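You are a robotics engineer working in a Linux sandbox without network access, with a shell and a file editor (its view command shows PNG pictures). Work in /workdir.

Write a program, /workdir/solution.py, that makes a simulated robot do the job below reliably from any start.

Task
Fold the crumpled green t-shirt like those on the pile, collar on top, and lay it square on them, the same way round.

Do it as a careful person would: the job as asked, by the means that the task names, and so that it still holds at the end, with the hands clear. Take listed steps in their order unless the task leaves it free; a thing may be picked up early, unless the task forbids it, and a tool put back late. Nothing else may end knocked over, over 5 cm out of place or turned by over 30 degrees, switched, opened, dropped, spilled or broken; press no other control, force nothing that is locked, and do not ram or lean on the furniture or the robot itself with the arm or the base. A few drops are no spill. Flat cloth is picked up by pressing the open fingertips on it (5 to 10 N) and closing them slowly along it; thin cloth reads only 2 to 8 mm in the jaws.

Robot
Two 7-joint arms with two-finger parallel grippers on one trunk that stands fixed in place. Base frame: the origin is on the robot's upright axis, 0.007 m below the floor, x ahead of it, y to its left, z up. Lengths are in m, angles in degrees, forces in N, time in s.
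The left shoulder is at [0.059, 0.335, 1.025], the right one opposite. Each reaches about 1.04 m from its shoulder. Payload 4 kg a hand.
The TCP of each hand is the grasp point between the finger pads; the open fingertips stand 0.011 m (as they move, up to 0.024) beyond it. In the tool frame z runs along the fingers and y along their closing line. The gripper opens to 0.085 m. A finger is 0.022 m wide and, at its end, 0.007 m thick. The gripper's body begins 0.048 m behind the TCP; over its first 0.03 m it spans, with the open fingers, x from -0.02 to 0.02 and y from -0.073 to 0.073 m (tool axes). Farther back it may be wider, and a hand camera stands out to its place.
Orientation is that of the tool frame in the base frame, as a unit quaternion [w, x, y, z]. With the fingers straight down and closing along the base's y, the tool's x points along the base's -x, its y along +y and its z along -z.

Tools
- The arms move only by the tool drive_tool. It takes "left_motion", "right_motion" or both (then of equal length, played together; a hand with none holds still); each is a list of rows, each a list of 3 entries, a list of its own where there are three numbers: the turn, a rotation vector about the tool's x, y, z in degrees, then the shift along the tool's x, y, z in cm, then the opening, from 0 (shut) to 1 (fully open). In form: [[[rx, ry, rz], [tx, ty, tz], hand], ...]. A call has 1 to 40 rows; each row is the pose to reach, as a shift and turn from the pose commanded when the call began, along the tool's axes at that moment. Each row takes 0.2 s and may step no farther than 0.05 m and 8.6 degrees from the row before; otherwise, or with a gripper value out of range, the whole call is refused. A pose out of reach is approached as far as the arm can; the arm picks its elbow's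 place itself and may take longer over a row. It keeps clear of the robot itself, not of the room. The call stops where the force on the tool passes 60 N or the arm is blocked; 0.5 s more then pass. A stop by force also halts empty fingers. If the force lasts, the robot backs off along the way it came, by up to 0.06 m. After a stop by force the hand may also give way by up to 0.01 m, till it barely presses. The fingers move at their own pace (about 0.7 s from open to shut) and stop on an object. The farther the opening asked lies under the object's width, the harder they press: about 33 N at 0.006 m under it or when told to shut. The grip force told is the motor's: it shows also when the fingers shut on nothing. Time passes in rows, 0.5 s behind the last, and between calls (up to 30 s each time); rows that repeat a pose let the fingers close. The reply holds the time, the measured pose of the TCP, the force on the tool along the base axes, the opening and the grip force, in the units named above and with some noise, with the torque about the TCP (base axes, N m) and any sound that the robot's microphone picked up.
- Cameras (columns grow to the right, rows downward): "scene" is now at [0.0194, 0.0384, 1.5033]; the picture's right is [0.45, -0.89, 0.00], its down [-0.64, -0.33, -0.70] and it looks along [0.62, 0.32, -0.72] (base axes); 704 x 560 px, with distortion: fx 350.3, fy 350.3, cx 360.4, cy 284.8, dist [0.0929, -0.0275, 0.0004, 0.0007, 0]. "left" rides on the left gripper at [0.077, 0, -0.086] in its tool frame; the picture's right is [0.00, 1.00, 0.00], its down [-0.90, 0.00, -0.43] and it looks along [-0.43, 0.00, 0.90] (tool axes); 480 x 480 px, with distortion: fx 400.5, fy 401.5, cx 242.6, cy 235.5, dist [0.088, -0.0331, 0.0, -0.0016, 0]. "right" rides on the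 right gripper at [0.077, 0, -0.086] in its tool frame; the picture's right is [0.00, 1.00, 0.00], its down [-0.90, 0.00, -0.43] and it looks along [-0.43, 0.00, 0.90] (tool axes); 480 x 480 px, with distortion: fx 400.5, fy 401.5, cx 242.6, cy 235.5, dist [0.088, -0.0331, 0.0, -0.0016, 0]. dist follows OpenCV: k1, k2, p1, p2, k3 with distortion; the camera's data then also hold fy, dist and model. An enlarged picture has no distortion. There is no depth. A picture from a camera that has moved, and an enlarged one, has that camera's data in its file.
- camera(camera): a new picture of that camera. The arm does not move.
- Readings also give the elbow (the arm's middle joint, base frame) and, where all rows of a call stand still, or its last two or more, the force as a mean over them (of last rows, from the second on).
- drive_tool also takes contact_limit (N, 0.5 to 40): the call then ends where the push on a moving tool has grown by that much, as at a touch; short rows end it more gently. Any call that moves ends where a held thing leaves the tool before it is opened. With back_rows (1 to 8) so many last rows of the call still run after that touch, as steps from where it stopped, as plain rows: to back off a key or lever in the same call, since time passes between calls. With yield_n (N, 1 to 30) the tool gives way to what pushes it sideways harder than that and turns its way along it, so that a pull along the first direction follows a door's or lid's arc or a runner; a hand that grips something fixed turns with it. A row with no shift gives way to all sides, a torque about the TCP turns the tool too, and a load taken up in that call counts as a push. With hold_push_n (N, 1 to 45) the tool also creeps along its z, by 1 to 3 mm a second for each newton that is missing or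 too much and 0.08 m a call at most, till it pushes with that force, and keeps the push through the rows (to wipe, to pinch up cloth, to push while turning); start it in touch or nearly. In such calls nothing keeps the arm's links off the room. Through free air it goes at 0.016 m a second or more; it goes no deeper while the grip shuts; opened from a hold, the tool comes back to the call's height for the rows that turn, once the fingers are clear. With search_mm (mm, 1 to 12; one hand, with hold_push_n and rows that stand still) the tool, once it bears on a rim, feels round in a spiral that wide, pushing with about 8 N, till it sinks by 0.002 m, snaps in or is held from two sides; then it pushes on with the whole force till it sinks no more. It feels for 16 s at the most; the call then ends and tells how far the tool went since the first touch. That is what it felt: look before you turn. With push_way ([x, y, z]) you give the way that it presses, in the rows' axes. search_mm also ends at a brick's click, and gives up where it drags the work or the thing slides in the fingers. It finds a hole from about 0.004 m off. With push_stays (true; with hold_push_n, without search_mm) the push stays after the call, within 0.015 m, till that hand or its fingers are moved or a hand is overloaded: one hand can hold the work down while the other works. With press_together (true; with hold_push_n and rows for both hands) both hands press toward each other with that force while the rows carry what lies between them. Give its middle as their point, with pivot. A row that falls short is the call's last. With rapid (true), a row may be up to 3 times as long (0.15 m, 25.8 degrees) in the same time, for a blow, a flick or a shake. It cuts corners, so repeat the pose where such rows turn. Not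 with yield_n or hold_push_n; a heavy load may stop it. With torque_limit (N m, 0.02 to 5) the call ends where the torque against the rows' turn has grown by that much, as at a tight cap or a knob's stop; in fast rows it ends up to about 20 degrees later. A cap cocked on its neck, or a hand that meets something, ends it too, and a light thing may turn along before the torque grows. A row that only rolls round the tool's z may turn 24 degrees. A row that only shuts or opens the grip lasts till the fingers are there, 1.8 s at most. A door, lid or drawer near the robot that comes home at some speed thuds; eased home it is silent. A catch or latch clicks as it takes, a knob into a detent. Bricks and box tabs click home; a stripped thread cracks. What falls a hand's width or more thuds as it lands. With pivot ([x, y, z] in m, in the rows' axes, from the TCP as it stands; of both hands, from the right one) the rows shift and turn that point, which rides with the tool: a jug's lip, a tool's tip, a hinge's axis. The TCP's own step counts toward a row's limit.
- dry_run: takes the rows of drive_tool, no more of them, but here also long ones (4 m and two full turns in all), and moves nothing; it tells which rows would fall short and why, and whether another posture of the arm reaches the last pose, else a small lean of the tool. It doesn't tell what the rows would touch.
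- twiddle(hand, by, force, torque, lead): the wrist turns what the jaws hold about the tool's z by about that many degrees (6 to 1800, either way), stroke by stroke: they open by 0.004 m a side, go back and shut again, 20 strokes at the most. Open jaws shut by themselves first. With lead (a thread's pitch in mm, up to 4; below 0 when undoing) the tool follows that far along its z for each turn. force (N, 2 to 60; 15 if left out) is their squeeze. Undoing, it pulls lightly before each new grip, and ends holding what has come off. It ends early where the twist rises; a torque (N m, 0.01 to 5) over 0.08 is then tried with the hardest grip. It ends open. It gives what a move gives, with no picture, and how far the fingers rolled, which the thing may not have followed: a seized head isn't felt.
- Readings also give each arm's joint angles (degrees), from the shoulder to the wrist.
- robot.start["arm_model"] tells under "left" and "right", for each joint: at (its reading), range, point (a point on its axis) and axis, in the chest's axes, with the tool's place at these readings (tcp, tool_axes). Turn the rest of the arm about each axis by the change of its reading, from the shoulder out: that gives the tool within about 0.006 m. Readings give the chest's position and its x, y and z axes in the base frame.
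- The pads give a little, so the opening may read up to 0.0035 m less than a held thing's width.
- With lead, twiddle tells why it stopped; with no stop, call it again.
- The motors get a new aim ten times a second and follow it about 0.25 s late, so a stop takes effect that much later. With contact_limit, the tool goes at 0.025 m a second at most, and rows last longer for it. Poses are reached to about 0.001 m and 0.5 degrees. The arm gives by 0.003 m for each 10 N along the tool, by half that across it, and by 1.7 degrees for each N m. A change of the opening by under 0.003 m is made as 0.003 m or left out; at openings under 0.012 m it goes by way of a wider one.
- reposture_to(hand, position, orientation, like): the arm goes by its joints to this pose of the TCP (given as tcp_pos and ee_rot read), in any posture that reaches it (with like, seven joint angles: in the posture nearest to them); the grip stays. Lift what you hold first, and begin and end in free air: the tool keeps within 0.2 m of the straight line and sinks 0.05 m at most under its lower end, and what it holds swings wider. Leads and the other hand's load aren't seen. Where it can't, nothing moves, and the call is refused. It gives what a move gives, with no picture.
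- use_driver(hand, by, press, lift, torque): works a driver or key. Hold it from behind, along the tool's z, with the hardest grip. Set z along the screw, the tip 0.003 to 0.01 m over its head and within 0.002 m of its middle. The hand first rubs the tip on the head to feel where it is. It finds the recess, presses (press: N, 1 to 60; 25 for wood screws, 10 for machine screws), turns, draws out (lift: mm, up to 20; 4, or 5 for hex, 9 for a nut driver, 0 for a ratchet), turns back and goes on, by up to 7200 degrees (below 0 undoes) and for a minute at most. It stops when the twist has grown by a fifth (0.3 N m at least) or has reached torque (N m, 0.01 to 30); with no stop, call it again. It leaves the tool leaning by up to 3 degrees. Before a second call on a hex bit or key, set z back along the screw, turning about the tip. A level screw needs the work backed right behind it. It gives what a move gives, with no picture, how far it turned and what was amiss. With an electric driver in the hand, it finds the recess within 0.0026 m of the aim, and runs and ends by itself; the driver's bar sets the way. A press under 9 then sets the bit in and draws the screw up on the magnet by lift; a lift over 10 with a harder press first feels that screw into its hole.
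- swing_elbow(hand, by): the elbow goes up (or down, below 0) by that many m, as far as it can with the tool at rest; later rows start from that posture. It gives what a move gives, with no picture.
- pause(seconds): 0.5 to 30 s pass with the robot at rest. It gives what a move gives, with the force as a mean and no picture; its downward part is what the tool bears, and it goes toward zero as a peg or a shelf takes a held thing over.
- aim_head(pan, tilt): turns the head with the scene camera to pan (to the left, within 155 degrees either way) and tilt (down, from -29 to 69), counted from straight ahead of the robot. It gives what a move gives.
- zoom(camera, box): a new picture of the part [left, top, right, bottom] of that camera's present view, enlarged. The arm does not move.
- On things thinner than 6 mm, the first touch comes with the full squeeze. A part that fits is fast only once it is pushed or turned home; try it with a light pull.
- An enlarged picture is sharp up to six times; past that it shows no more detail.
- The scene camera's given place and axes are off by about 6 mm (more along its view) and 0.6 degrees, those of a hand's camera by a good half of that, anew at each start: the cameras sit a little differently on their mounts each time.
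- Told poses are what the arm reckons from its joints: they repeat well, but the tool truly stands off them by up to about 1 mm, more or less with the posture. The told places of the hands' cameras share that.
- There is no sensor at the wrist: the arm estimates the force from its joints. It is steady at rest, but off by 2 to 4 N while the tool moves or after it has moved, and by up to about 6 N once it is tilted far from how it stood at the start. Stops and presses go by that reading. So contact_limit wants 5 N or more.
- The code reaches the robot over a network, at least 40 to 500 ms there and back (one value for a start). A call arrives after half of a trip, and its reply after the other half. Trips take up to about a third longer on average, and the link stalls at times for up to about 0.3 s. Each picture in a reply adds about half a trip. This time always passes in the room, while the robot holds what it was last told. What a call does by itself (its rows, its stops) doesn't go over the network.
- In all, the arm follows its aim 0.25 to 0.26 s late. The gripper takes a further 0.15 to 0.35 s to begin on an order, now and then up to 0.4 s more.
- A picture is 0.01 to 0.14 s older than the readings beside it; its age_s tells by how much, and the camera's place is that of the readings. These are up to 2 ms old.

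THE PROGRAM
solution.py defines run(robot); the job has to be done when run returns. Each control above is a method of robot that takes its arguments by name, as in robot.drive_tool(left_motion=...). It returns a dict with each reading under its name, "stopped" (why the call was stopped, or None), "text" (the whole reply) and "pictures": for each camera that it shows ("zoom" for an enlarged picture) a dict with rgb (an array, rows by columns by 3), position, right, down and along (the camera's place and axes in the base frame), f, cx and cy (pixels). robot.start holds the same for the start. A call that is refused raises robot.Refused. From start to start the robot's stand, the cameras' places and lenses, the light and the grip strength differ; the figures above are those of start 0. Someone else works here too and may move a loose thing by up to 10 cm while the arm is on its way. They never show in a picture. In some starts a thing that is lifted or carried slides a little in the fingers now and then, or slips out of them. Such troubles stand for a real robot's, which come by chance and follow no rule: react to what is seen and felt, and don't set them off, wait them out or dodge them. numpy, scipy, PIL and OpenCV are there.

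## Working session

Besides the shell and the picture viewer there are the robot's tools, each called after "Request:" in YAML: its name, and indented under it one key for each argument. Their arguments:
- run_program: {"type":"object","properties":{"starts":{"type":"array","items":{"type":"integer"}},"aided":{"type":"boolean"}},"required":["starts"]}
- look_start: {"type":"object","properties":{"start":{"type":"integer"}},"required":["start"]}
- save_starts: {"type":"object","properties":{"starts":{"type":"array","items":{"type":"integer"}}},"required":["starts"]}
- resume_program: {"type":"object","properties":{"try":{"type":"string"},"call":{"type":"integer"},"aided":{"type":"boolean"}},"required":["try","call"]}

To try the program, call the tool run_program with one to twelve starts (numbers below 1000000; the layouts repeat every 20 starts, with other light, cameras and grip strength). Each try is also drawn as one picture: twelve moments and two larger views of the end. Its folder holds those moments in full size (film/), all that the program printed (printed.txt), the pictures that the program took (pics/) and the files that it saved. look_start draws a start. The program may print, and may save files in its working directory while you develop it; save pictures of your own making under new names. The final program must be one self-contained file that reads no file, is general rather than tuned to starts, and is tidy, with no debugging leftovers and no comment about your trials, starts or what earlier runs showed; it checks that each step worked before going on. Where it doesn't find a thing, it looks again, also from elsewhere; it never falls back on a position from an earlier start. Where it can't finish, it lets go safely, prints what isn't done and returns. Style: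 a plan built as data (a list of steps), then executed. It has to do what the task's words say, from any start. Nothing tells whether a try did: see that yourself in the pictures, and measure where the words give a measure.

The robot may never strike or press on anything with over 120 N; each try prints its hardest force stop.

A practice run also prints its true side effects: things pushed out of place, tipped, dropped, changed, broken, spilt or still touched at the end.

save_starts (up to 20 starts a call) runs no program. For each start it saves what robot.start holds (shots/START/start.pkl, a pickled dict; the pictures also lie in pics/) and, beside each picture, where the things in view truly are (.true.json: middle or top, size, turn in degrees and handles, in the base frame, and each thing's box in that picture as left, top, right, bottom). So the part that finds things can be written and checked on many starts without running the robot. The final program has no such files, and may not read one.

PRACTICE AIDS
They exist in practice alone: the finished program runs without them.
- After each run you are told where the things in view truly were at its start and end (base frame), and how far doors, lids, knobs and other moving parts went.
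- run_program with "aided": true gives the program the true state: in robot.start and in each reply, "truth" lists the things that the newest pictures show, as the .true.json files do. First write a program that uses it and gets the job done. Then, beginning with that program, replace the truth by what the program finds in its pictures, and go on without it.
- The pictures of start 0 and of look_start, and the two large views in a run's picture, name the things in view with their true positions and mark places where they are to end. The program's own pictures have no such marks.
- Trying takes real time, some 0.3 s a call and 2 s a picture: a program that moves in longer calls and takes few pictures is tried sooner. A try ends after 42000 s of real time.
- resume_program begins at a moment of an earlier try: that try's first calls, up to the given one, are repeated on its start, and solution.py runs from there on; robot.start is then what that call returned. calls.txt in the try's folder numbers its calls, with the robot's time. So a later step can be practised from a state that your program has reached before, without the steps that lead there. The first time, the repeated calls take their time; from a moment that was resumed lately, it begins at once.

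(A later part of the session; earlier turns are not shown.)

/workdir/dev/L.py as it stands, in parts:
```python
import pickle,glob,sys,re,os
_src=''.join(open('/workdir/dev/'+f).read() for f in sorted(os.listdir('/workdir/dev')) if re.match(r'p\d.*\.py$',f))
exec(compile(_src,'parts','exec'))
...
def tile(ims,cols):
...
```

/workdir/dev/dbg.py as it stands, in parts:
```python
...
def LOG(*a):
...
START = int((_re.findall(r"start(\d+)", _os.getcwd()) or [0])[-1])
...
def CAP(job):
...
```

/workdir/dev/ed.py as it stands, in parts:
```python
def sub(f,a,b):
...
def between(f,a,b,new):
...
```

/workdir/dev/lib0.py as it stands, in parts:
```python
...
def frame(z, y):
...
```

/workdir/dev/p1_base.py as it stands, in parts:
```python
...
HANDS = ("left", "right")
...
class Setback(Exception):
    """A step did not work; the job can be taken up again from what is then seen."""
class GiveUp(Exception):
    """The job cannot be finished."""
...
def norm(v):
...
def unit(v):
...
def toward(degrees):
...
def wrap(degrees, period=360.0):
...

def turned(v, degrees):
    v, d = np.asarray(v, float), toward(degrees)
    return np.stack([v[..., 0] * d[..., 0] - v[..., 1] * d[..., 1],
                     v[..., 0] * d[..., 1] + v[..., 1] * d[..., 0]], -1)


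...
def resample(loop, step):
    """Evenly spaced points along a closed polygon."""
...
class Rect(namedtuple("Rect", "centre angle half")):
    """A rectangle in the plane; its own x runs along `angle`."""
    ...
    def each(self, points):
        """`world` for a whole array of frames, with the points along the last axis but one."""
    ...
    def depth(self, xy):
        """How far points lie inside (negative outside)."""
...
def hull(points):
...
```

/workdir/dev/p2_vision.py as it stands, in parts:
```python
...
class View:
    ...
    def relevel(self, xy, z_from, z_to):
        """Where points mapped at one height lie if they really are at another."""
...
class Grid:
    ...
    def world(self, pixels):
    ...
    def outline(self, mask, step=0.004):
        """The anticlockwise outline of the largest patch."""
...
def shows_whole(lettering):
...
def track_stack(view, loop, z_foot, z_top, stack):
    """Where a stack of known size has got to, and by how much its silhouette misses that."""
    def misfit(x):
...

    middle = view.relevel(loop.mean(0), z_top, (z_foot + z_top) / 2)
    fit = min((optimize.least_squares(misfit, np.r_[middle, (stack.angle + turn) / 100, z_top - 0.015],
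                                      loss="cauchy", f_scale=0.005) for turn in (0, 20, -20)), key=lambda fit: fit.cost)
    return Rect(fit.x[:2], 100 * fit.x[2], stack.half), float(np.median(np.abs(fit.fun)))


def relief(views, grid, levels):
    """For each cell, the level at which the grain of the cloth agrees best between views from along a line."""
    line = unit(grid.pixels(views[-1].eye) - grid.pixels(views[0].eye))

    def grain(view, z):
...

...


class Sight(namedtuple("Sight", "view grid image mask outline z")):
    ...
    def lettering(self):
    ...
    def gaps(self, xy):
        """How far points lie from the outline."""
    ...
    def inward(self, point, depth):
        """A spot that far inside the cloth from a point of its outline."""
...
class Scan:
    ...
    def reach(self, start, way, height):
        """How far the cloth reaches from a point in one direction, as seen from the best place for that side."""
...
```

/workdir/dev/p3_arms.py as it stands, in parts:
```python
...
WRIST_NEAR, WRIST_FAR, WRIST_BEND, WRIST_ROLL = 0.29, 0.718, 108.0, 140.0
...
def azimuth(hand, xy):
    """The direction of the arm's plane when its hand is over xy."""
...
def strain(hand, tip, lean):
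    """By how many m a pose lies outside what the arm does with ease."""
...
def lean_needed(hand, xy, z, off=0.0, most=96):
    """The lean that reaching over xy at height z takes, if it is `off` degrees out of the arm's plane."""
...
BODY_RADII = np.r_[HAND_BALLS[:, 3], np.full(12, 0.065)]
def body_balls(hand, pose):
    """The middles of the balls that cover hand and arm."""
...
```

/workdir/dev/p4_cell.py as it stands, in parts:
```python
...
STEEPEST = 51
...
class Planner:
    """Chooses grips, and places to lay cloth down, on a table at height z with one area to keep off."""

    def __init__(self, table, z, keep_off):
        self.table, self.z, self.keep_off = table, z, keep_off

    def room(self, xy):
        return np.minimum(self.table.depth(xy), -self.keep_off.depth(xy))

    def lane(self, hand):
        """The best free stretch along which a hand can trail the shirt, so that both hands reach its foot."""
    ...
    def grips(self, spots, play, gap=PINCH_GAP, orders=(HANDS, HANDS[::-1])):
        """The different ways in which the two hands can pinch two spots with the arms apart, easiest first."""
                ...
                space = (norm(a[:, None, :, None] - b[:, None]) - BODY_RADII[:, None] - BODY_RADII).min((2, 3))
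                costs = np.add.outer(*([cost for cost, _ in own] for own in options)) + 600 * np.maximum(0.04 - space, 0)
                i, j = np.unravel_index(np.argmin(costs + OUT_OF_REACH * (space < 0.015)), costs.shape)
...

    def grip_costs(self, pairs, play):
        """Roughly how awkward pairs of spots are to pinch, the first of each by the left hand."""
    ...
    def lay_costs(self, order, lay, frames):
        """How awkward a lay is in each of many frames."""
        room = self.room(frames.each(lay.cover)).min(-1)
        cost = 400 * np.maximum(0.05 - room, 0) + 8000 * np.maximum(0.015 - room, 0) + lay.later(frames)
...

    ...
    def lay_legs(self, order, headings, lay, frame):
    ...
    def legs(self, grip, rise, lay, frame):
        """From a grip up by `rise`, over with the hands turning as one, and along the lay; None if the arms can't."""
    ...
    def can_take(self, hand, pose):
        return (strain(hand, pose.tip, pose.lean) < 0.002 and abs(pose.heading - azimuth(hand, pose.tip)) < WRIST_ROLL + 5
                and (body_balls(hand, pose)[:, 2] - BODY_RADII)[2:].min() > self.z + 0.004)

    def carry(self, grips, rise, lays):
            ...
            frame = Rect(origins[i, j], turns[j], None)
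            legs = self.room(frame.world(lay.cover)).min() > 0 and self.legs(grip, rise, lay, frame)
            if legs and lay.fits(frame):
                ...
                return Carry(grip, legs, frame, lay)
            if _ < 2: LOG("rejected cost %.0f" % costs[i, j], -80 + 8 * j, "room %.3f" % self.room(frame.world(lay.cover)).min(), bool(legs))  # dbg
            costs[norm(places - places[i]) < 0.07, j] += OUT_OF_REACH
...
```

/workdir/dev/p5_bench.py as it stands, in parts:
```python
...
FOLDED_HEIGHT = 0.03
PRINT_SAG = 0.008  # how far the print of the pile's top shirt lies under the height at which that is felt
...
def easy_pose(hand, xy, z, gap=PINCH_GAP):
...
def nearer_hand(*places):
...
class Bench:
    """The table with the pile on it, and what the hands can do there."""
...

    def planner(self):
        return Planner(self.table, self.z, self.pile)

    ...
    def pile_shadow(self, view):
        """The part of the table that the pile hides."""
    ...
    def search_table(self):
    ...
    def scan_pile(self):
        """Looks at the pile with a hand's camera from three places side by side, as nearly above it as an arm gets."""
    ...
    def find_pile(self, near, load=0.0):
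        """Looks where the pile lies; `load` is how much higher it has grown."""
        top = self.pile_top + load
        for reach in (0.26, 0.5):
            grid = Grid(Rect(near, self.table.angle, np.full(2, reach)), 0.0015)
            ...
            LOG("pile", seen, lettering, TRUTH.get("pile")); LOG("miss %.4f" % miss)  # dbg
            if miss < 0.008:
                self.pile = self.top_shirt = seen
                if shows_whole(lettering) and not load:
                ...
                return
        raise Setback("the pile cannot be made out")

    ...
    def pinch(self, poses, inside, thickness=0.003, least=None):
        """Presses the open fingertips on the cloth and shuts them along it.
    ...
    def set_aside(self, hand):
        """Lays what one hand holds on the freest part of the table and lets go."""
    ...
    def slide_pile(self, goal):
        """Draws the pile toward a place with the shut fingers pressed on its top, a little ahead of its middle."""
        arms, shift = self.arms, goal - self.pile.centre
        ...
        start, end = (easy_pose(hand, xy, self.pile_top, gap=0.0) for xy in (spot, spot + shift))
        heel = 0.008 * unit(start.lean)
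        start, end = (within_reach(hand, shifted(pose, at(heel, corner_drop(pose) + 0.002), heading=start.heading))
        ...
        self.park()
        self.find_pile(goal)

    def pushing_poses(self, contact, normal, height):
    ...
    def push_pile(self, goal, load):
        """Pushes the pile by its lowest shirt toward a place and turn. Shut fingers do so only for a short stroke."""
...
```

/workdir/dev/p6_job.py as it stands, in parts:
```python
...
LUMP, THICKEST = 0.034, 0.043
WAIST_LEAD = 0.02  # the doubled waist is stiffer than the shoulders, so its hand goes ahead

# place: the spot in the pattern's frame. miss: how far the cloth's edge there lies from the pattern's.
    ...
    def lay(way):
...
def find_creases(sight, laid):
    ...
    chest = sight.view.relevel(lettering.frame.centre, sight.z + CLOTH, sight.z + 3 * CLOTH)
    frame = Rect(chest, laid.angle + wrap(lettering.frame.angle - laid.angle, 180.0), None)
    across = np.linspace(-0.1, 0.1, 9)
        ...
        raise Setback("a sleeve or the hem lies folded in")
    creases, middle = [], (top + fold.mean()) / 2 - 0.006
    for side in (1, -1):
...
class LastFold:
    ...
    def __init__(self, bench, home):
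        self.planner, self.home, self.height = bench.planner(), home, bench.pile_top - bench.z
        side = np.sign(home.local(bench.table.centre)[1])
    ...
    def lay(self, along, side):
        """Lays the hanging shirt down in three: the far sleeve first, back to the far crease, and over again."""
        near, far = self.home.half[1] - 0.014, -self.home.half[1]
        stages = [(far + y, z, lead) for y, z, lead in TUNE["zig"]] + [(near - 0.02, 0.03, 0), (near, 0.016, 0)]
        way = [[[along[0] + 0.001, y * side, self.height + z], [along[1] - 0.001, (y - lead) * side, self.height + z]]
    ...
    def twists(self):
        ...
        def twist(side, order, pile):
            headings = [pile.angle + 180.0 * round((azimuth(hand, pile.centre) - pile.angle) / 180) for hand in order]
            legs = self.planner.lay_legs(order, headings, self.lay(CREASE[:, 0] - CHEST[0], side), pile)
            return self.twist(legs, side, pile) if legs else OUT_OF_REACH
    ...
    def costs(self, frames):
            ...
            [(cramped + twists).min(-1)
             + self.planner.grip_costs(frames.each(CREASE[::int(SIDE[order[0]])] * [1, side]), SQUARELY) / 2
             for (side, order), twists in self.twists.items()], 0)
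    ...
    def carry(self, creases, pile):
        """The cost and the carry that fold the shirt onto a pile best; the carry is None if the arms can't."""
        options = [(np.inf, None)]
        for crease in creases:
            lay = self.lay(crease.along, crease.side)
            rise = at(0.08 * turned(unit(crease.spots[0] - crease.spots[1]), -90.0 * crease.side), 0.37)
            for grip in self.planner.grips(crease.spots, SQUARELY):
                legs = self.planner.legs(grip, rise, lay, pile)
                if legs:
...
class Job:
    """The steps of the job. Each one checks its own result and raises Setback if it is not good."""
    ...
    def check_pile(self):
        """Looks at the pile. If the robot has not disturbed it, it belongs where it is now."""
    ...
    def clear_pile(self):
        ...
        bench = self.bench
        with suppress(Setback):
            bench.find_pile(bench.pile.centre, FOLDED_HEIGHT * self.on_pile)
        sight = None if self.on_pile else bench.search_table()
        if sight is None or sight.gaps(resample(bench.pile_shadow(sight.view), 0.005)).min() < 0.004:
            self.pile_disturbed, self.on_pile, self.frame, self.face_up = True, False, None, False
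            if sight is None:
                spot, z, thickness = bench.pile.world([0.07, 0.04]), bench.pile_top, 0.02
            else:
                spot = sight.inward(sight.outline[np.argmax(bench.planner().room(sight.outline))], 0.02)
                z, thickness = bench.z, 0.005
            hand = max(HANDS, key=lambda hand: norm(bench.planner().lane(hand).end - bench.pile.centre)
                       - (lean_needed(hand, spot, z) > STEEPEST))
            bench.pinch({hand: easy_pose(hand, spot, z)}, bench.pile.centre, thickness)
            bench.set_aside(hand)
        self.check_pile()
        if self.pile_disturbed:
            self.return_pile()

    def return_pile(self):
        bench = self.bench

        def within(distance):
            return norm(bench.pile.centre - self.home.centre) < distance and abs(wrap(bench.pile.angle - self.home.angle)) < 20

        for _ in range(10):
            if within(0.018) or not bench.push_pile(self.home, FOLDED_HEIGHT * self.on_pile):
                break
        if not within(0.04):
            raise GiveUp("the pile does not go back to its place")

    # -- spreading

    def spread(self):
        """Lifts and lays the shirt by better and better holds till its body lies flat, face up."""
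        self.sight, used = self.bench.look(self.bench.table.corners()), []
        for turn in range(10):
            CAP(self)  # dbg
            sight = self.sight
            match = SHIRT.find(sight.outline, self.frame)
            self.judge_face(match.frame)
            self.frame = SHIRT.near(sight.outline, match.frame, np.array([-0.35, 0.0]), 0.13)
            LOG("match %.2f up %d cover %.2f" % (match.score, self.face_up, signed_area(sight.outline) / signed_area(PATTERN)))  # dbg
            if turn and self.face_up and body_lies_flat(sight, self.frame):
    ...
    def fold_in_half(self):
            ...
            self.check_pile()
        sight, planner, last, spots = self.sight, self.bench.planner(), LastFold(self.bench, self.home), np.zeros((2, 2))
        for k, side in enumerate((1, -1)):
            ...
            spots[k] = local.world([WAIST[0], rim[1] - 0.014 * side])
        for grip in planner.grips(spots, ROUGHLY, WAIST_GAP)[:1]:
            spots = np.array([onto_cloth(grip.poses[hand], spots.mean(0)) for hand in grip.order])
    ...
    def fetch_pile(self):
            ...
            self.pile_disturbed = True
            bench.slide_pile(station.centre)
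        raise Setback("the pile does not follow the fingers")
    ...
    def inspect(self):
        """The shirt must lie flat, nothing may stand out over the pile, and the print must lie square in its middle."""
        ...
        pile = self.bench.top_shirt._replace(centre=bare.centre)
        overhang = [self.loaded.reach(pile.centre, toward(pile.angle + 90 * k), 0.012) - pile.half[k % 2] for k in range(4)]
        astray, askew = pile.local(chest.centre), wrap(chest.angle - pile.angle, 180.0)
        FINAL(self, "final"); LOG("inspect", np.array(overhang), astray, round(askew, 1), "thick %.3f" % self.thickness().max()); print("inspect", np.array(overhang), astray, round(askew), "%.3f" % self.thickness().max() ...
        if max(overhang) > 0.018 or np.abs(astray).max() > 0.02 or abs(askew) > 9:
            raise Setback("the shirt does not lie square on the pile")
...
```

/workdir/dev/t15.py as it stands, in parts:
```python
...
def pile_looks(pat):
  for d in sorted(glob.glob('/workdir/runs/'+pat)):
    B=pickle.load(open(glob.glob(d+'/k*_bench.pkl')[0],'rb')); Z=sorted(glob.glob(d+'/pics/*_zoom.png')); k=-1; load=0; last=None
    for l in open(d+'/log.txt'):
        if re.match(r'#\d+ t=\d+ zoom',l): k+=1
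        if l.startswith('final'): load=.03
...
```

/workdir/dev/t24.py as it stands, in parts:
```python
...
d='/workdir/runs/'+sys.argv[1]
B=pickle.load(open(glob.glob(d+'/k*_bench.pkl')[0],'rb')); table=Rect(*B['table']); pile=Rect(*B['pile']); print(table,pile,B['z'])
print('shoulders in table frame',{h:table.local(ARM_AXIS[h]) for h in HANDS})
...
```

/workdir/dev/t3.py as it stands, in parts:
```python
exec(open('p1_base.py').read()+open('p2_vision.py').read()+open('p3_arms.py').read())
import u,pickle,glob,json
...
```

```bash
cd /workdir/dev; mkdir -p old/018; cp p[0-9]*.py v1.py dbg.py old/018/; cat ed.py; cat > /tmp/e.py <<'E'
import sys; sys.path.insert(0, "/workdir/dev")
from ed import *
f = "p4_cell.py"
sub(f, '''    """Chooses grips, and places to lay cloth down, on a table at height z with one area to keep off."""

    def __init__(self, table, z, keep_off):
        self.table, self.z, self.keep_off = table, z, keep_off

    def room(self, xy):
        return np.minimum(self.table.depth(xy), -self.keep_off.depth(xy))
''', '''    """Chooses grips, and places to lay cloth down, on a table at height z with the pile on it."""

    def __init__(self, table, z, pile, pile_top):
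        self.table, self.z, self.pile, self.pile_top = table, z, pile, pile_top

    def room(self, xy):
        """How far points keep from the table's edge and from the pile."""
        return np.minimum(self.table.depth(xy), -self.pile.depth(xy))

    def lay_room(self, lay, frames):
        """The same for the cloth of a lay and the hands at its end, in each of many frames."""
        rim = hull(lay.cover)
        facing = turned(unit(np.roll(rim, -1, 0) - rim), -90.0)
        corners = turned(self.pile.corners() - frames.centre[..., None, :], -np.asarray(frames.angle)[..., None])
        return np.minimum.reduce([self.room(frames.each(rim)).min(-1),
                                  (corners @ facing.T - np.sum(rim * facing, -1)).max(-1).min(-1),
                                  -self.pile.depth(frames.each(np.vstack(lay.way[-2:]))).max(-1) - 0.04])

    def pile_gap(self, balls):
        """The free space between the pile and the balls that cover an arm."""
        beside, above = np.maximum(-self.pile.depth(balls), 0), np.maximum(balls[..., 2] - self.pile_top, 0)
        return (np.hypot(beside, above) - BODY_RADII).min(-1)
''')
sub(f, '''                costs = np.add.outer(''', '''                space = np.minimum(space, np.minimum.outer(self.pile_gap(a), self.pile_gap(b)) + 0.012)
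                costs = np.add.outer(''')
sub(f, "room = self.room(frames.each(lay.cover)).min(-1)", "room = self.lay_room(lay, frames)")
sub(f, '''        return (strain(hand, pose.tip, pose.lean) < 0.002 and abs(pose.heading - azimuth(hand, pose.tip)) < WRIST_ROLL + 5
                and (body_balls(hand, pose)[:, 2] - BODY_RADII)[2:].min() > self.z + 0.004)''',
'''        balls, roll = body_balls(hand, pose), pose.heading - azimuth(hand, pose.tip)
        return (strain(hand, pose.tip, pose.lean) < 0.002 and abs(roll) < WRIST_ROLL + 5
                and (balls[:, 2] - BODY_RADII)[2:].min() > self.z + 0.004 and self.pile_gap(balls) > 0)''')
sub(f, "legs = self.room(frame.world(lay.cover)).min() > 0 and", "legs = self.lay_room(lay, frame) > 0 and")
sub(f, '"room %.3f" % self.room(frame.world(lay.cover)).min()', '"room %.3f" % self.lay_room(lay, frame)')

f = "p2_vision.py"
between(f, "    middle = view.relevel(loop.mean(0), z_top, (z_foot + z_top) / 2)\n", "def relief", '''    middle = view.relevel(loop.mean(0), z_top, (z_foot + z_top) / 2)
    guesses = [np.r_[middle, (stack.angle + turn) / 100, z_top - 0.015] for turn in range(-75, 76, 30)]
    play = np.array([0.08, 0.08, 0.4, 0.035])
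    fit = min((optimize.least_squares(misfit, guess, bounds=(guess - play, guess + play), loss="cauchy", f_scale=0.005)
               for guess in guesses), key=lambda fit: fit.cost * (1 + abs(fit.x[2] - stack.angle / 100)))
    return Rect(fit.x[:2], stack.angle + wrap(100 * fit.x[2] - stack.angle, 180.0), stack.half), np.median(np.abs(fit.fun))


''')
E
python /tmp/e.py; grep -n "keep_off\|Planner(" *.py | grep -v "^t\|^e"; sed -n '/^def track_stack/,/^def relief/p' p2_vision.py
```

```text
def sub(f,a,b):
    s=open(f).read(); assert s.count(a)==1,(f,s.count(a),a); open(f,'w').write(s.replace(a,b))
def between(f,a,b,new):
    s=open(f).read(); i=s.index(a); j=s.index(b,i); open(f,'w').write(s[:i]+new+s[j:])
p5_bench.py:42:        return Planner(self.table, self.z, self.pile)
def track_stack(view, loop, z_foot, z_top, stack):
    """Where a stack of known size has got to, and by how much its silhouette misses that."""
    def misfit(x):
        edges = view.relevel(loop[:, None], z_top, np.linspace(z_foot + 0.008, x[3], 12))
        return Rect(x[:2], 100 * x[2], stack.half - 0.004).depth(edges).max(1)

    middle = view.relevel(loop.mean(0), z_top, (z_foot + z_top) / 2)
    guesses = [np.r_[middle, (stack.angle + turn) / 100, z_top - 0.015] for turn in range(-75, 76, 30)]
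    play = np.array([0.08, 0.08, 0.4, 0.035])
    fit = min((optimize.least_squares(misfit, guess, bounds=(guess - play, guess + play), loss="cauchy", f_scale=0.005)
               for guess in guesses), key=lambda fit: fit.cost * (1 + abs(fit.x[2] - stack.angle / 100)))
    return Rect(fit.x[:2], stack.angle + wrap(100 * fit.x[2] - stack.angle, 180.0), stack.half), np.median(np.abs(fit.fun))


def relief(views, grid, levels):
```

```bash
cd /workdir/dev; cat > /tmp/e.py <<'E'
import sys; sys.path.insert(0, "/workdir/dev")
from ed import *
f = "p5_bench.py"
sub(f, '''    def planner(self):
        return Planner(self.table, self.z, self.pile)''', '''    def planner(self, pile=None):
        return Planner(self.table, self.z, pile or self.pile, self.pile_top)''')
sub(f, '''        """Looks where the pile lies; `load` is how much higher it has grown."""''',
 '''        """Looks where the pile lies; `load` is how much higher it has grown.

        Where loose cloth spoils its silhouette, the print on top tells its place."""''')
between(f, "            if miss < 0.008:\n", '        raise Setback("the pile cannot be made out")', '''            angle = (seen if miss < 0.008 else self.pile or seen).angle
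            chest = shows_whole(lettering) and Rect(view.relevel(lettering.frame.centre, top, top - PRINT_SAG),
                                                    angle + wrap(lettering.frame.angle - angle, 180.0) / 2, seen.half)
            if miss < 0.008:
                self.pile, self.top_shirt = seen, chest or seen
                return
            if self.pile and chest and norm(chest.centre - near) < 0.05:
                self.pile = self.top_shirt = chest
                return
''')
between(f, '''        """Draws the pile toward a place with''', "        heel = 0.008", '''        """Draws the pile toward a place and turn with the shut fingers pressed on its top, ahead of its middle."""
        arms, shift = self.arms, goal.centre - self.pile.centre
        spots = [pile.world(0.048 * turned(unit(shift), -goal.angle)) for pile in (self.pile, goal)]
        hand = nearer_hand(*spots)
        start, end = (easy_pose(hand, xy, self.pile_top, gap=0.0) for xy in spots)
''')
sub(f, "        self.find_pile(goal)\n", "        self.find_pile(goal.centre)\n")

f = "p6_job.py"
sub(f, "bench.slide_pile(station.centre)", "bench.slide_pile(station)")
sub(f, "WAIST_LEAD = 0.02  # the doubled waist is stiffer than the shoulders, so its hand goes ahead\n",
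'''# The hands' way till the shirt's far side lies on the pile: distance from the pile's far edge and height over it,
# and how far the hand at the stiffer waist goes ahead.
FAR_FOLD = ((0.16, 0.34, 0), (0.15, 0.325, 0), (0.085, 0.25, 0), (0.016, 0.24, 0), (-0.07, 0.15, 0.005),
            (-0.06, 0.145, 0.005))
''')
sub(f, 'TUNE["zig"]', "FAR_FOLD")
sub(f, "self.planner, self.home, self.height = bench.planner(), home,", "self.planner, self.home, self.height = bench.planner, home,")
sub(f, "legs = self.planner.lay_legs(", "legs = self.planner(pile).lay_legs(")
sub(f, "+ self.planner.grip_costs(", "+ self.planner().grip_costs(")
sub(f, "        options = [(np.inf, None)]\n", "        planner, options = self.planner(pile), [(np.inf, None)]\n")
sub(f, "for grip in self.planner.grips(", "for grip in planner.grips(")
sub(f, "legs = self.planner.legs(", "legs = planner.legs(")
sub(f, "(top + fold.mean()) / 2 - 0.006", "(top + fold.mean()) / 2 - 0.004")
between(f, "        sight = None if self.on_pile else bench.search_table()\n", "    # -- spreading", '''        sight = None if self.on_pile else bench.search_table()
        if sight is None and not self.on_pile and np.percentile(bench.scan_pile().heights, 75) < bench.pile_top:
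            raise Setback("the shirt is neither on the table nor on the pile")
        if sight is None or sight.gaps(resample(bench.pile_shadow(sight.view), 0.005)).min() < 0.004:
            if sight is None:
                spot, z, thickness = bench.pile.world([0.07, 0.04]), bench.pile_top, 0.02
            else:
                spot = sight.inward(sight.outline[np.argmax(bench.planner().room(sight.outline))], 0.02)
                z, thickness = bench.z, 0.005
            hand = max(HANDS, key=lambda hand: norm(bench.planner().lane(hand).end - bench.pile.centre)
                       - (lean_needed(hand, spot, z) > STEEPEST))
            self.pile_disturbed, self.on_pile, self.frame, self.face_up = True, False, None, False
            bench.pinch({hand: easy_pose(hand, spot, z)}, bench.pile.centre, thickness)
            bench.set_aside(hand)
        self.check_pile()
        self.push_home()

    def pile_within(self, distance):
        pile = self.bench.pile
        return norm(pile.centre - self.home.centre) < distance and abs(wrap(pile.angle - self.home.angle)) < 20

    def push_home(self):
        for _ in range(10 * self.pile_disturbed):
            if self.pile_within(0.018) or not self.bench.push_pile(self.home, FOLDED_HEIGHT * self.on_pile):
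                break

    def return_pile(self):
        self.check_pile()
        self.push_home()
        if not self.pile_within(0.04):
            raise GiveUp("the pile does not go back to its place")

''')
sub(f, '''        if self.pile_disturbed:
            with suppress(Setback):
                self.check_pile()
            self.return_pile()''', '''        if self.pile_disturbed:
            self.return_pile()''')
sub(f, '''            CAP(self)  # dbg
            sight = self.sight
''', '''            CAP(self)  # dbg
            if turn:
                with suppress(Setback):
                    self.check_pile()
            sight = self.sight
''')
sub(f, '''        with suppress(Setback):
            self.check_pile()
        sight, planner, last, spots =''', '''        sight, planner, last, spots =''')
between(f, "        overhang = [self.loaded.reach(", "        astray, askew", '''        before, after = (np.array([scan.reach(pile.centre, toward(pile.angle + 90 * k), 0.012) for k in range(4)])
                         for scan in (self.bare, self.loaded))
        overhang = (after - np.tile(pile.half, 2)) * (after > before + 0.005)
''')
sub(f, "max(overhang) > 0.018 or", "overhang.max() > 0.02 or")
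sub(f, 'LOG("inspect", np.array(overhang),', 'LOG("inspect", after - np.tile(pile.half, 2), before - np.tile(pile.half, 2),')
E
python /tmp/e.py; head -30 ../runs/018_start3000/calls.txt; ls ../runs/018_start3000/pics | head -20; cat ../runs/018_start3000/pics/0*_zoom.json | head -c 600; grep -A25 "SETBACK the shirt does not lie square" ../runs/01[567]*/log.txt | cut -c1-200 | head -40
```

```text
1 8.9 s reposture_to
2 17.1 s reposture_to
3 17.4 s camera
4 21.0 s drive_tool
5 24.6 s drive_tool
6 26.0 s drive_tool
7 29.7 s drive_tool
8 31.1 s drive_tool
9 31.5 s zoom
10 32.0 s zoom
11 36.4 s drive_tool
12 36.6 s zoom
13 40.5 s drive_tool
14 44.0 s drive_tool
15 46.1 s drive_tool
16 48.8 s drive_tool
17 49.2 s zoom
18 49.8 s zoom
19 50.4 s zoom
20 51.0 s zoom
21 51.6 s zoom
22 56.8 s drive_tool
23 58.2 s drive_tool
24 60.4 s drive_tool
25 70.1 s drive_tool
26 71.6 s drive_tool
27 71.9 s zoom
28 75.7 s drive_tool
29 77.2 s drive_tool
30 79.2 s drive_tool
000_left.json
000_left.png
000_right.json
000_right.png
000_scene.json
000_scene.png
005_scene.json
005_scene.png
013_zoom.json
013_zoom.png
014_zoom.json
014_zoom.png
017_zoom.json
017_zoom.png
023_zoom.json
023_zoom.png
025_zoom.json
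025_zoom.png
026_zoom.json
026_zoom.png
{"position": [0.0268, 0.0328, 1.5113], "right": [0.3681, -0.9298, 0.0], "down": [-0.6057, -0.2398, -0.7587], "along": [0.7054, 0.2793, -0.6515], "f": 1718.5, "cx": 535.3, "cy": 205.6, "age_s": 0.054}{"position": [0.0268, 0.0328, 1.5113], "right": [0.3681, -0.9298, 0.0], "down": [-0.6057, -0.2398, -0.7587], "along": [0.7054, 0.2793, -0.6515], "f": 1741.1, "cx": -340.7, "cy": -106.5, "age_s": 0.043}{"position": [0.0268, 0.0328, 1.5113], "right": [0.3681, -0.9298, 0.0], "down": [-0.6057, -0.2398, -0.7587], "along": [0.7054, 0.2793, -0.6515], "f": 951.7, "cx": -294.2, "cy": -29.6, "age_s": 0.037}{../runs/015_start12/log.txt:would be SETBACK the shirt does not lie square on the pile
../runs/015_start12/log.txt-before pat nearC [99 77] nearW [-106   85] farC [  94 -106] farW [-101 -111] neck [104  16] h 32
../runs/015_start12/log.txt-#134 t=403 drive_tool rows 12 real 3 sim 3.8 {'rapid': True} 
../runs/015_start12/log.txt-      l [0.86  0.062 0.838] hd -19 ln 24 w 0.0000 F [2.2, -0.2, 0.2] g 26.8 j [17, 69, -7, 27, 7, 59, -2]
../runs/015_start12/log.txt-      err mm {'l': array([-2., -2., -6.]), 'r': array([3., 1., 5.])}
../runs/015_start12/log.txt-#135 t=405 drive_tool rows 3 real 19 sim 2.1  
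../runs/015_start12/log.txt-      l [0.858 0.061 0.819] hd -19 ln 24 w 0.0000 F [-0.4, 0.7, 0.6] g 27.2 j [17, 70, -6, 29, 7, 57, -2]
../runs/015_start12/log.txt-      err mm {'l': array([-3., -2., -6.]), 'r': array([3., 0., 5.])}
../runs/015_start12/log.txt-#136 t=407 drive_tool rows 7 real 42 sim 2.2 {'contact_limit': 6} 
../runs/015_start12/log.txt-      l [0.86  0.061 0.795] hd -19 ln 25 w 0.0000 F [0.6, 0.0, 4.8] g 27.0 j [17, 71, -6, 32, 7, 53, -2]
../runs/015_start12/log.txt-      err mm {'l': array([-2., -2.,  1.]), 'r': array([3., 0., 5.])}
../runs/015_start12/log.txt-pat down to 0.010
../runs/015_start12/log.txt-#137 t=408 drive_tool rows 3 real 28 sim 1.3  
../runs/015_start12/log.txt-      l [0.859 0.061 0.839] hd -19 ln 24 w 0.0000 F [0.3, 0.8, -0.4] g 26.6 j [17, 69, -6, 27, 7, 60, -2]
../runs/015_start12/log.txt-      err mm {'l': array([-3., -2., -5.]), 'r': array([3., 0., 5.])}
../runs/015_start12/log.txt-#138 t=410 drive_tool rows 4 real 17 sim 1.7  
../runs/015_start12/log.txt-      l [0.898 0.112 0.819] hd -14 ln 29 w 0.0000 F [0.3, -1.4, -0.6] g 26.9 j [13, 70, -6, 30, 7, 51, -2]
../runs/015_start12/log.txt-      err mm {'l': array([-4., -2., -6.]), 'r': array([3., 0., 5.])}
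../runs/015_start12/log.txt-#139 t=412 drive_tool rows 7 real 54 sim 2.3 {'contact_limit': 6} stopped in row 7 (left hand): the force on the tool changed by as much
../runs/015_start12/log.txt-      l [0.9   0.112 0.8  ] hd -14 ln 29 w 0.0000 F [0.4, -0.7, 3.5] g 26.6 j [13, 71, -6, 32, 7, 48, -2]
../runs/015_start12/log.txt-      err mm {'l': array([0., 0., 0.]), 'r': array([3., 0., 5.])}
../runs/015_start12/log.txt-pat down to 0.015
../runs/015_start12/log.txt-#140 t=415 drive_tool rows 3 real 26 sim 2.1  
../runs/015_start12/log.txt-      l [0.901 0.115 0.844] hd -14 ln 29 w 0.0000 F [0.6, -0.6, -1.4] g 27.0 j [13, 70, -6, 26, 6, 55, -2]
../runs/015_start12/log.txt-      err mm {'l': array([-1.,  1., -1.]), 'r': array([3., 0., 5.])}
../runs/015_start12/log.txt-#141 t=417 drive_tool rows 4 real 2 sim 2.2  
--
../runs/015_start7/log.txt:would be SETBACK the shirt does not lie square on the pile
../runs/015_start7/log.txt-before pat nearC [80 86] nearW [-118   93] farC [107 -66] farW [-158  -46] neck [111  -5] h 51
../runs/015_start7/log.txt-#115 t=367 drive_tool rows 13 real 5 sim 3.8 {'rapid': True} 
../runs/015_start7/log.txt-      l [ 0.791 -0.049  0.825] hd -27 ln 20 w 0.0000 F [-1.8, 0.2, -1.8] g 16.1 j [24, 71, -17, 26, 18, 64, -4]
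../runs/015_start7/log.txt-      err mm {'l': array([-2., -2., -5.]), 'r': array([-1., -2., -6.])}
../runs/015_start7/log.txt-#116 t=369 drive_tool rows 3 real 19 sim 2.1  
../runs/015_start7/log.txt-      l [ 0.792 -0.047  0.804] hd -27 ln 20 w 0.0000 F [-0.1, 0.0, -1.2] g 15.8 j [24, 71, -17, 28, 18, 61, -5]
../runs/015_start7/log.txt-      err mm {'l': array([-2.,  0., -6.]), 'r': array([-0., -2., -5.])}
../runs/015_start7/log.txt-#117 t=371 drive_tool rows 7 real 33 sim 2.2 {'contact_limit': 6} stopped in row 7 (left hand): the force on the tool changed by as much
../runs/015_start7/log.txt-      l [ 0.792 -0.047  0.785] hd -27 ln 20 w 0.0000 F [-1.5, -0.2, 1.3] g 15.8 j [24, 72, -16, 30, 18, 59, -5]
../runs/015_start7/log.txt-      err mm {'l': array([0., 0., 0.]), 'r': array([-0., -2., -5.])}
../runs/015_start7/log.txt-pat down to 0.015
../runs/015_start7/log.txt-#118 t=373 drive_tool rows 3 real 17 sim 1.4  
```

```bash
cd /workdir/dev; cat > t28.py <<'E'
from L import *
import L, json, ast, time
for d in sys.argv[1:]:
    B = pickle.load(open(glob.glob(d + "/k*_bench.pkl")[0], "rb"))
    zs = sorted(glob.glob(d + "/pics/*_zoom.png")); k = -1
    b = Bench.__new__(Bench); b.z, b.pile_top, b.fix, b.table, b.pile = B["z"], B["pile_top"], B["fix"], Rect(*B["table"]), Rect(*B["pile"])
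    load = 0; n = 0; out = []
    for l in open(d + "/log.txt"):
        if re.match(r"#\d+ t=\d+ zoom", l): k += 1
        if l.startswith("STEP smooth") or l.startswith("STEP push"): load = 0.03
        if l.startswith("pile ") and "[([" in l:
            n += 1
            if n < 4 or n > 12: continue
            T = ast.literal_eval(l[l.index("[(["):]); pic = json.load(open(zs[k][:-3] + "json")); pic["rgb"] = cv2.imread(zs[k])[..., ::-1].copy()
            b.zoom = lambda *a: pic
            c = np.mean([x[0][:2] for x in T], 0); t = time.time(); ms = []
            L.LOG = lambda *a: ms.append(a[0])
            try: b.find_pile(c + 0.01, load); r = "%s %.0f" % (np.int32(1000 * (b.pile.centre - c)), wrap(b.pile.angle - T[0][1]))
            except Setback: r = "FAIL"
            out.append("%s%s (%s)" % ("L" if load else "", r, ms[-1][8:] if ms else ""))
    print(d[-9:], " | ".join(out), "t %.2f" % (time.time() - t))
E
python t28.py ../runs/018_* ../runs/017_*
```

```text
Traceback (most recent call last):
  File "/workdir/dev/t28.py", line 18, in <module>
    try: b.find_pile(c + 0.01, load); r = "%s %.0f" % (np.int32(1000 * (b.pile.centre - c)), wrap(b.pile.angle - T[0][1]))
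         ~~~~~~~~~~~^^^^^^^^^^^^^^^^
  File "parts", line 1074, in find_pile
NameError: name 'TRUTH' is not defined
```

```bash
cd /workdir/dev; echo "TRUTH={}" >> L.py; python t28.py ../runs/018_* ../runs/017_* | cut -c1-250
```

```text
_start107 [ 0 -9] -1 (022) | [ 0 -9] -1 (022) | [ 0 -9] -1 (022) | [  1 -10] -2 (015) | L[-35   7] 3 (117) | L[-34   8] 2 (088) | L[-35   7] 0 (090) | L[-34   7] -0 (086) | L[-35   7] -1 (119) t 0.38
start2009 [-5 -4] -2 (018) | [-5 -3] -2 (018) | [-5 -3] -2 (019) | [-4 -3] -0 (015) | L[-2 -2] 0 (021) t 0.29
start2014 [-7 -3] -2 (019) | [-7 -3] -2 (018) | [-7 -3] -2 (020) | [-7 -3] -2 (019) | [-7 -3] -2 (019) | [-4 -1] -0 (018) | L[-5 -2] -2 (016) t 0.34
start2019 [-7 -3] -1 (015) | [-7 -3] -1 (015) | [-7 -3] -1 (014) | [-6 -8] -1 (015) | L[-7 -2] 3 (030) | L[-7  0] 1 (033) t 0.41
start3000 [-5 -5] -1 (016) | [ 0 14] 18 (273) | [ 0 14] 9 (275) t 0.66
start3001 [-7 -4] -1 (020) | [-7 -4] -1 (019) | [-7 -4] -1 (019) | [-7 -4] -1 (019) t 0.29
start3002 [-5 -3] -1 (020) | [-5 -3] -1 (022) | [-5 -3] -1 (021) | [-5  0] 0 (020) | L[-2 -1] -1 (019) t 0.31
start3003 [  1 -10] -2 (020) | [  1 -10] -2 (020) | [  1 -10] -2 (020) | [ 2 -9] -2 (016) | L[ 1 -9] 1 (021) t 0.35
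start3004 [-2 -7] -1 (020) | [-2 -7] -1 (020) | [-2 -7] -1 (020) | [ 0 -7] -1 (015) | L[-3 -6] 1 (017) | L[-2 -6] 1 (020) t 0.45
start3005 [-6 -3] -2 (020) | [-6 -3] -2 (019) | [-6 -3] -2 (020) | [-8  1] 1 (028) | L[0 0] 2 (021) t 0.26
start3006 [-5 -4] -2 (020) | [-5 -4] -2 (020) | [-4 -4] -2 (021) | [-4 -4] -2 (020) | [-5 -4] -2 (020) | [-4 -4] -2 (020) | [ 0 -7] -2 (019) | [-2 -2] 0 (020) | L[-2 -1] -1 (020) t 0.39
start3009 [-4 -5] -2 (022) | [-3 -5] -2 (022) | [-4 -5] -2 (021) | [-2 -5] -0 (015) | L[-7 -3] 1 (031) t 0.47
_start107 [ 0 -9] -1 (018) | [ 0 -9] -1 (019) | [ 0 -9] -1 (018) | [ 2 -9] -2 (015) | L[ 0 -9] -2 (030) | L[-2 -9] -2 (047) | L[ -1 -10] 2 (053) | L[ -2 -10] 3 (053) t 0.67
7_start15 [-4 -5] -1 (017) | [-4 -5] -1 (017) | [-4 -5] -1 (017) | [-3  0] 0 (024) | L[-3 -2] 0 (044) | L[-4 -4] -0 (034) | L[-4 -5] -1 (030) | L[-4 -5] -1 (030) t 0.38
start2000 [ 2 -7] -2 (021) | [-3  2] 2 (022) | [-2  2] 2 (022) | [-2  0] -1 (021) | L[-4 -3] 4 (046) | L[-7 -3] 1 (033) t 0.36
start2001 [-7 -1] -2 (017) | [-2 -6] -2 (018) | [-2 -6] -2 (018) | [-2 -6] -2 (018) | [-7 -1] -2 (017) | [-7 -1] -2 (018) | [-6  1] -1 (022) | L[-5  0] -0 (018) t 0.29
start2003 [ 0 -9] -2 (017) t 0.42
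start2007 [-1 -6] -1 (017) | [-1 -6] -1 (017) | [-1 -6] -1 (017) | [-1 -6] -1 (017) | [-1 -6] -1 (017) | [-1 -6] -1 (017) | [-1 -6] -1 (017) | [-1 -6] -1 (017) | [-1 -6] -1 (016) t 0.40
start2008 [-5 -4] -1 (018) | [-5 -4] -1 (018) | [-5 -4] -1 (018) | [-4 -3] -0 (015) | L[-4 -2] -1 (014) t 0.43
start2009 [-4 -4] -2 (018) | [-4 -4] -2 (018) | [-4 -4] -2 (019) | [-3 -3] -0 (017) | L[-5 -5] 2 (031) t 0.54
start2014 [-5 -5] -2 (021) | [ 0 -9] -2 (020) | [ 0 -9] -2 (020) | [-2 -1] -0 (020) | L[-4 -3] -1 (017) t 0.39
start2016 [ 0 -9] -1 (018) | [ 0 -9] -1 (019) | [ 0 -9] -1 (019) | [ 1 -9] -1 (016) | L[ 0 -6] 0 (020) | L[-1 -6] 1 (018) t 0.52
start2019 [-7 -3] -1 (015) | [-7 -3] -1 (014) | [-7 -3] -1 (015) | [-7 -2] -1 (015) | [-7 -1] -0 (022) | [-7 -1] -1 (016) | [-8 -1] 0 (016) | [-8 -1] -0 (017) | [-8 -1] -0 (018) t 0.31
7_start47 [-4 -5] -1 (022) | [-4 -5] -1 (021) | [-4 -5] -1 (021) | [-2 -1] 0 (019) | L[-4 -3] -1 (021) t 0.37
```

```bash
cd /workdir/dev; cat > /tmp/e.py <<'E'
import sys; sys.path.insert(0, "/workdir/dev")
from ed import *
f = "p5_bench.py"
between(f, "            angle = (seen if miss < 0.008", '        raise Setback("the pile cannot be made out")', '''            chest = shows_whole(lettering) and Rect(view.relevel(lettering.frame.centre, top, top - PRINT_SAG),
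                                                    lettering.frame.angle, seen.half)
            if miss < 0.008:
                self.pile = self.top_shirt = seen
                if chest:
                    self.top_shirt = chest._replace(angle=(seen.angle + way_round(chest.angle, seen.angle)) / 2)
                return
            if self.pile and chest and norm(chest.centre - near) < 0.05:
                self.pile = self.top_shirt = chest._replace(angle=way_round(chest.angle, self.pile.angle))
                return
''')
sub("p1_base.py", "def turned(v, degrees):", '''def way_round(line, like):
    """Of the two directions of a line, the one nearer to another direction."""
    return like + wrap(line - like, 180.0)


def turned(v, degrees):''')
sub("p2_vision.py", "stack.angle + wrap(100 * fit.x[2] - stack.angle, 180.0)", "way_round(100 * fit.x[2], stack.angle)")
sub("p6_job.py", "laid.angle + wrap(lettering.frame.angle - laid.angle, 180.0)", "way_round(lettering.frame.angle, laid.angle)")
sub("p6_job.py", "[pile.angle + 180.0 * round((azimuth(hand, pile.centre) - pile.angle) / 180) for hand in order]", "[way_round(pile.angle, azimuth(hand, pile.centre)) for hand in order]")
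E
python /tmp/e.py; cat > v1.py <<'E'

LAST_RESTART = 1000.0
_first = [START in (3010, 3011, 3012, 3013, 3014)]
def _inspect2(job):
    Job.inspect(job)
    if _first[0] and job.bench.arms.state["clock"] < 520:
        _first[0] = False; raise Setback("forced redo")
PLAN = [s._replace(action=_inspect2) if s.action is Job.inspect else s for s in PLAN]
E
sh b.sh v1.py; cat ft.sh; FS="0 3" sh ft.sh 0 19 7 1 2>&1 | tail -30
```

```text
export OMP_NUM_THREADS=1
FS=${FS:-"1 3"}
for F in $FS; do FLIP=$F python fake.py "$@" > /tmp/ft$F.txt & done; wait
for F in $FS; do grep -v "^The shirt lies\|clock" /tmp/ft$F.txt | cut -c1-60 | tr '\n' ' '; echo; for n in "$@"; do echo -n "$n: "; cat /tmp/fake${F}_start$n/log.txt | awk '$1=="hold"{printf "<%s ",$2}$1=="SETBACK"{printf "SB "}$1=="at"{printf "@%s | ",$2}$1=="plan"&&$2=="time"{printf "t%.0f ",$3;next}$1=="plan"{printf "#%s c%s sk%d g%s T%d ",$2,$4,$6,$NF,$(NF-2)}$1=="last"{l=sprintf("LF c%s g%s sw%s T%s s%s",$4,$6,$8,$10,$12)}$1=="STEP"&&$2=="have"&&$3=="it"{printf "%s %s ",l,p}$1=="pile"{p=$NF}$1=="push"{printf "push %.0f %s short %.3f ",$2,$3,$NF}' | cut -c1-300; echo; done | grep .; done
inspect [-0. -0. -0. -0.] [0. 0.] 0 0.042 Stopped, since the arms would be in each other's way. Not do inspect [-0. -0. -0. -0.] [0. 0.] 0 0.042 inspect [-0. -0. -0. -0.] [0. 0.] 0 0.042 
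0: #0 c106 sk0 g0 T0 t0 @-48 | <top #0 c118 sk-24 g18 T40 t1 @-72 | #0 c215 sk48 g25 T25 t3 @0 | @2 | LF c91 g34 sw1 T25 s1 -0.224] push 0 lean short 0.152 push 0 lean short 0.034 
19: #0 c89 sk8 g0 T0 t0 @4 | <top #0 c172 sk8 g21 T40 t0 @4 | #0 c234 sk-16 g77 T25 t5 @-20 | SB push 0 lean short 0.203 push 0 lean short 0.121 push 0 lean short 0.051 
7: #0 c107 sk8 g0 T0 t0 @-32 | <top #0 c134 sk-16 g24 T40 t1 @-56 | #0 c206 sk40 g32 T25 t4 @-0 | @2 | LF c99 g35 sw1 T25 s1 -0.124] push 0 lean short 0.253 push 0 lean short 0.147 push 0 lean short 0.077 
1: #0 c44 sk0 g0 T0 t0 @2 | <top #0 c57 sk0 g3 T40 t0 @2 | #0 c150 sk-32 g15 T25 t3 @-30 | @2 | LF c119 g69 sw31 T25 s-1 0.076] push 0 lean short 0.451 
inspect [-0. -0. -0. -0.] [0. 0.] 0 0.042 Stopped, since the arms would be in each other's way. Not do inspect [-0. -0. -0. -0.] [0. 0.] 0 0.042 inspect [-0. -0. -0. -0.] [0. 0.] 0 0.042 
0: #0 c106 sk0 g0 T0 t0 @-48 | <top t1 <side t1 #0 c106 sk0 g0 T0 t0 @-48 | <top #0 c106 sk-24 g9 T40 t0 @-72 | #0 c215 sk48 g25 T25 t3 @0 | @2 | LF c91 g34 sw1 T25 s1 -0.224] push 0 lean short 0.152 push 0 lean short 0.034 
19: #0 c89 sk8 g0 T0 t0 @4 | <top t2 <side #0 c220 sk0 g36 T0 t0 @69 | #0 c252 sk-16 g92 T25 t4 @-20 | SB push 0 lean short 0.203 push 0 lean short 0.121 push 0 lean short 0.051 
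7: #0 c107 sk8 g0 T0 t0 @-32 | <top t1 <side t1 #0 c106 sk8 g0 T0 t0 @-32 | <top #0 c113 sk-16 g6 T40 t0 @-56 | #0 c206 sk40 g32 T25 t4 @-0 | @2 | LF c99 g35 sw1 T25 s1 -0.124] push 0 lean short 0.253 push 0 lean short 0.147 push 0 lean short 0.077 
1: #0 c44 sk0 g0 T0 t0 @2 | <top #51 c331 sk-80 g3 T0 t2 @102 | #2 c243 sk-40 g84 T25 t3 @142 | @2 | LF c132 g54 sw-141 T25 s1 0.026] push 0 lean short 0.401 
```

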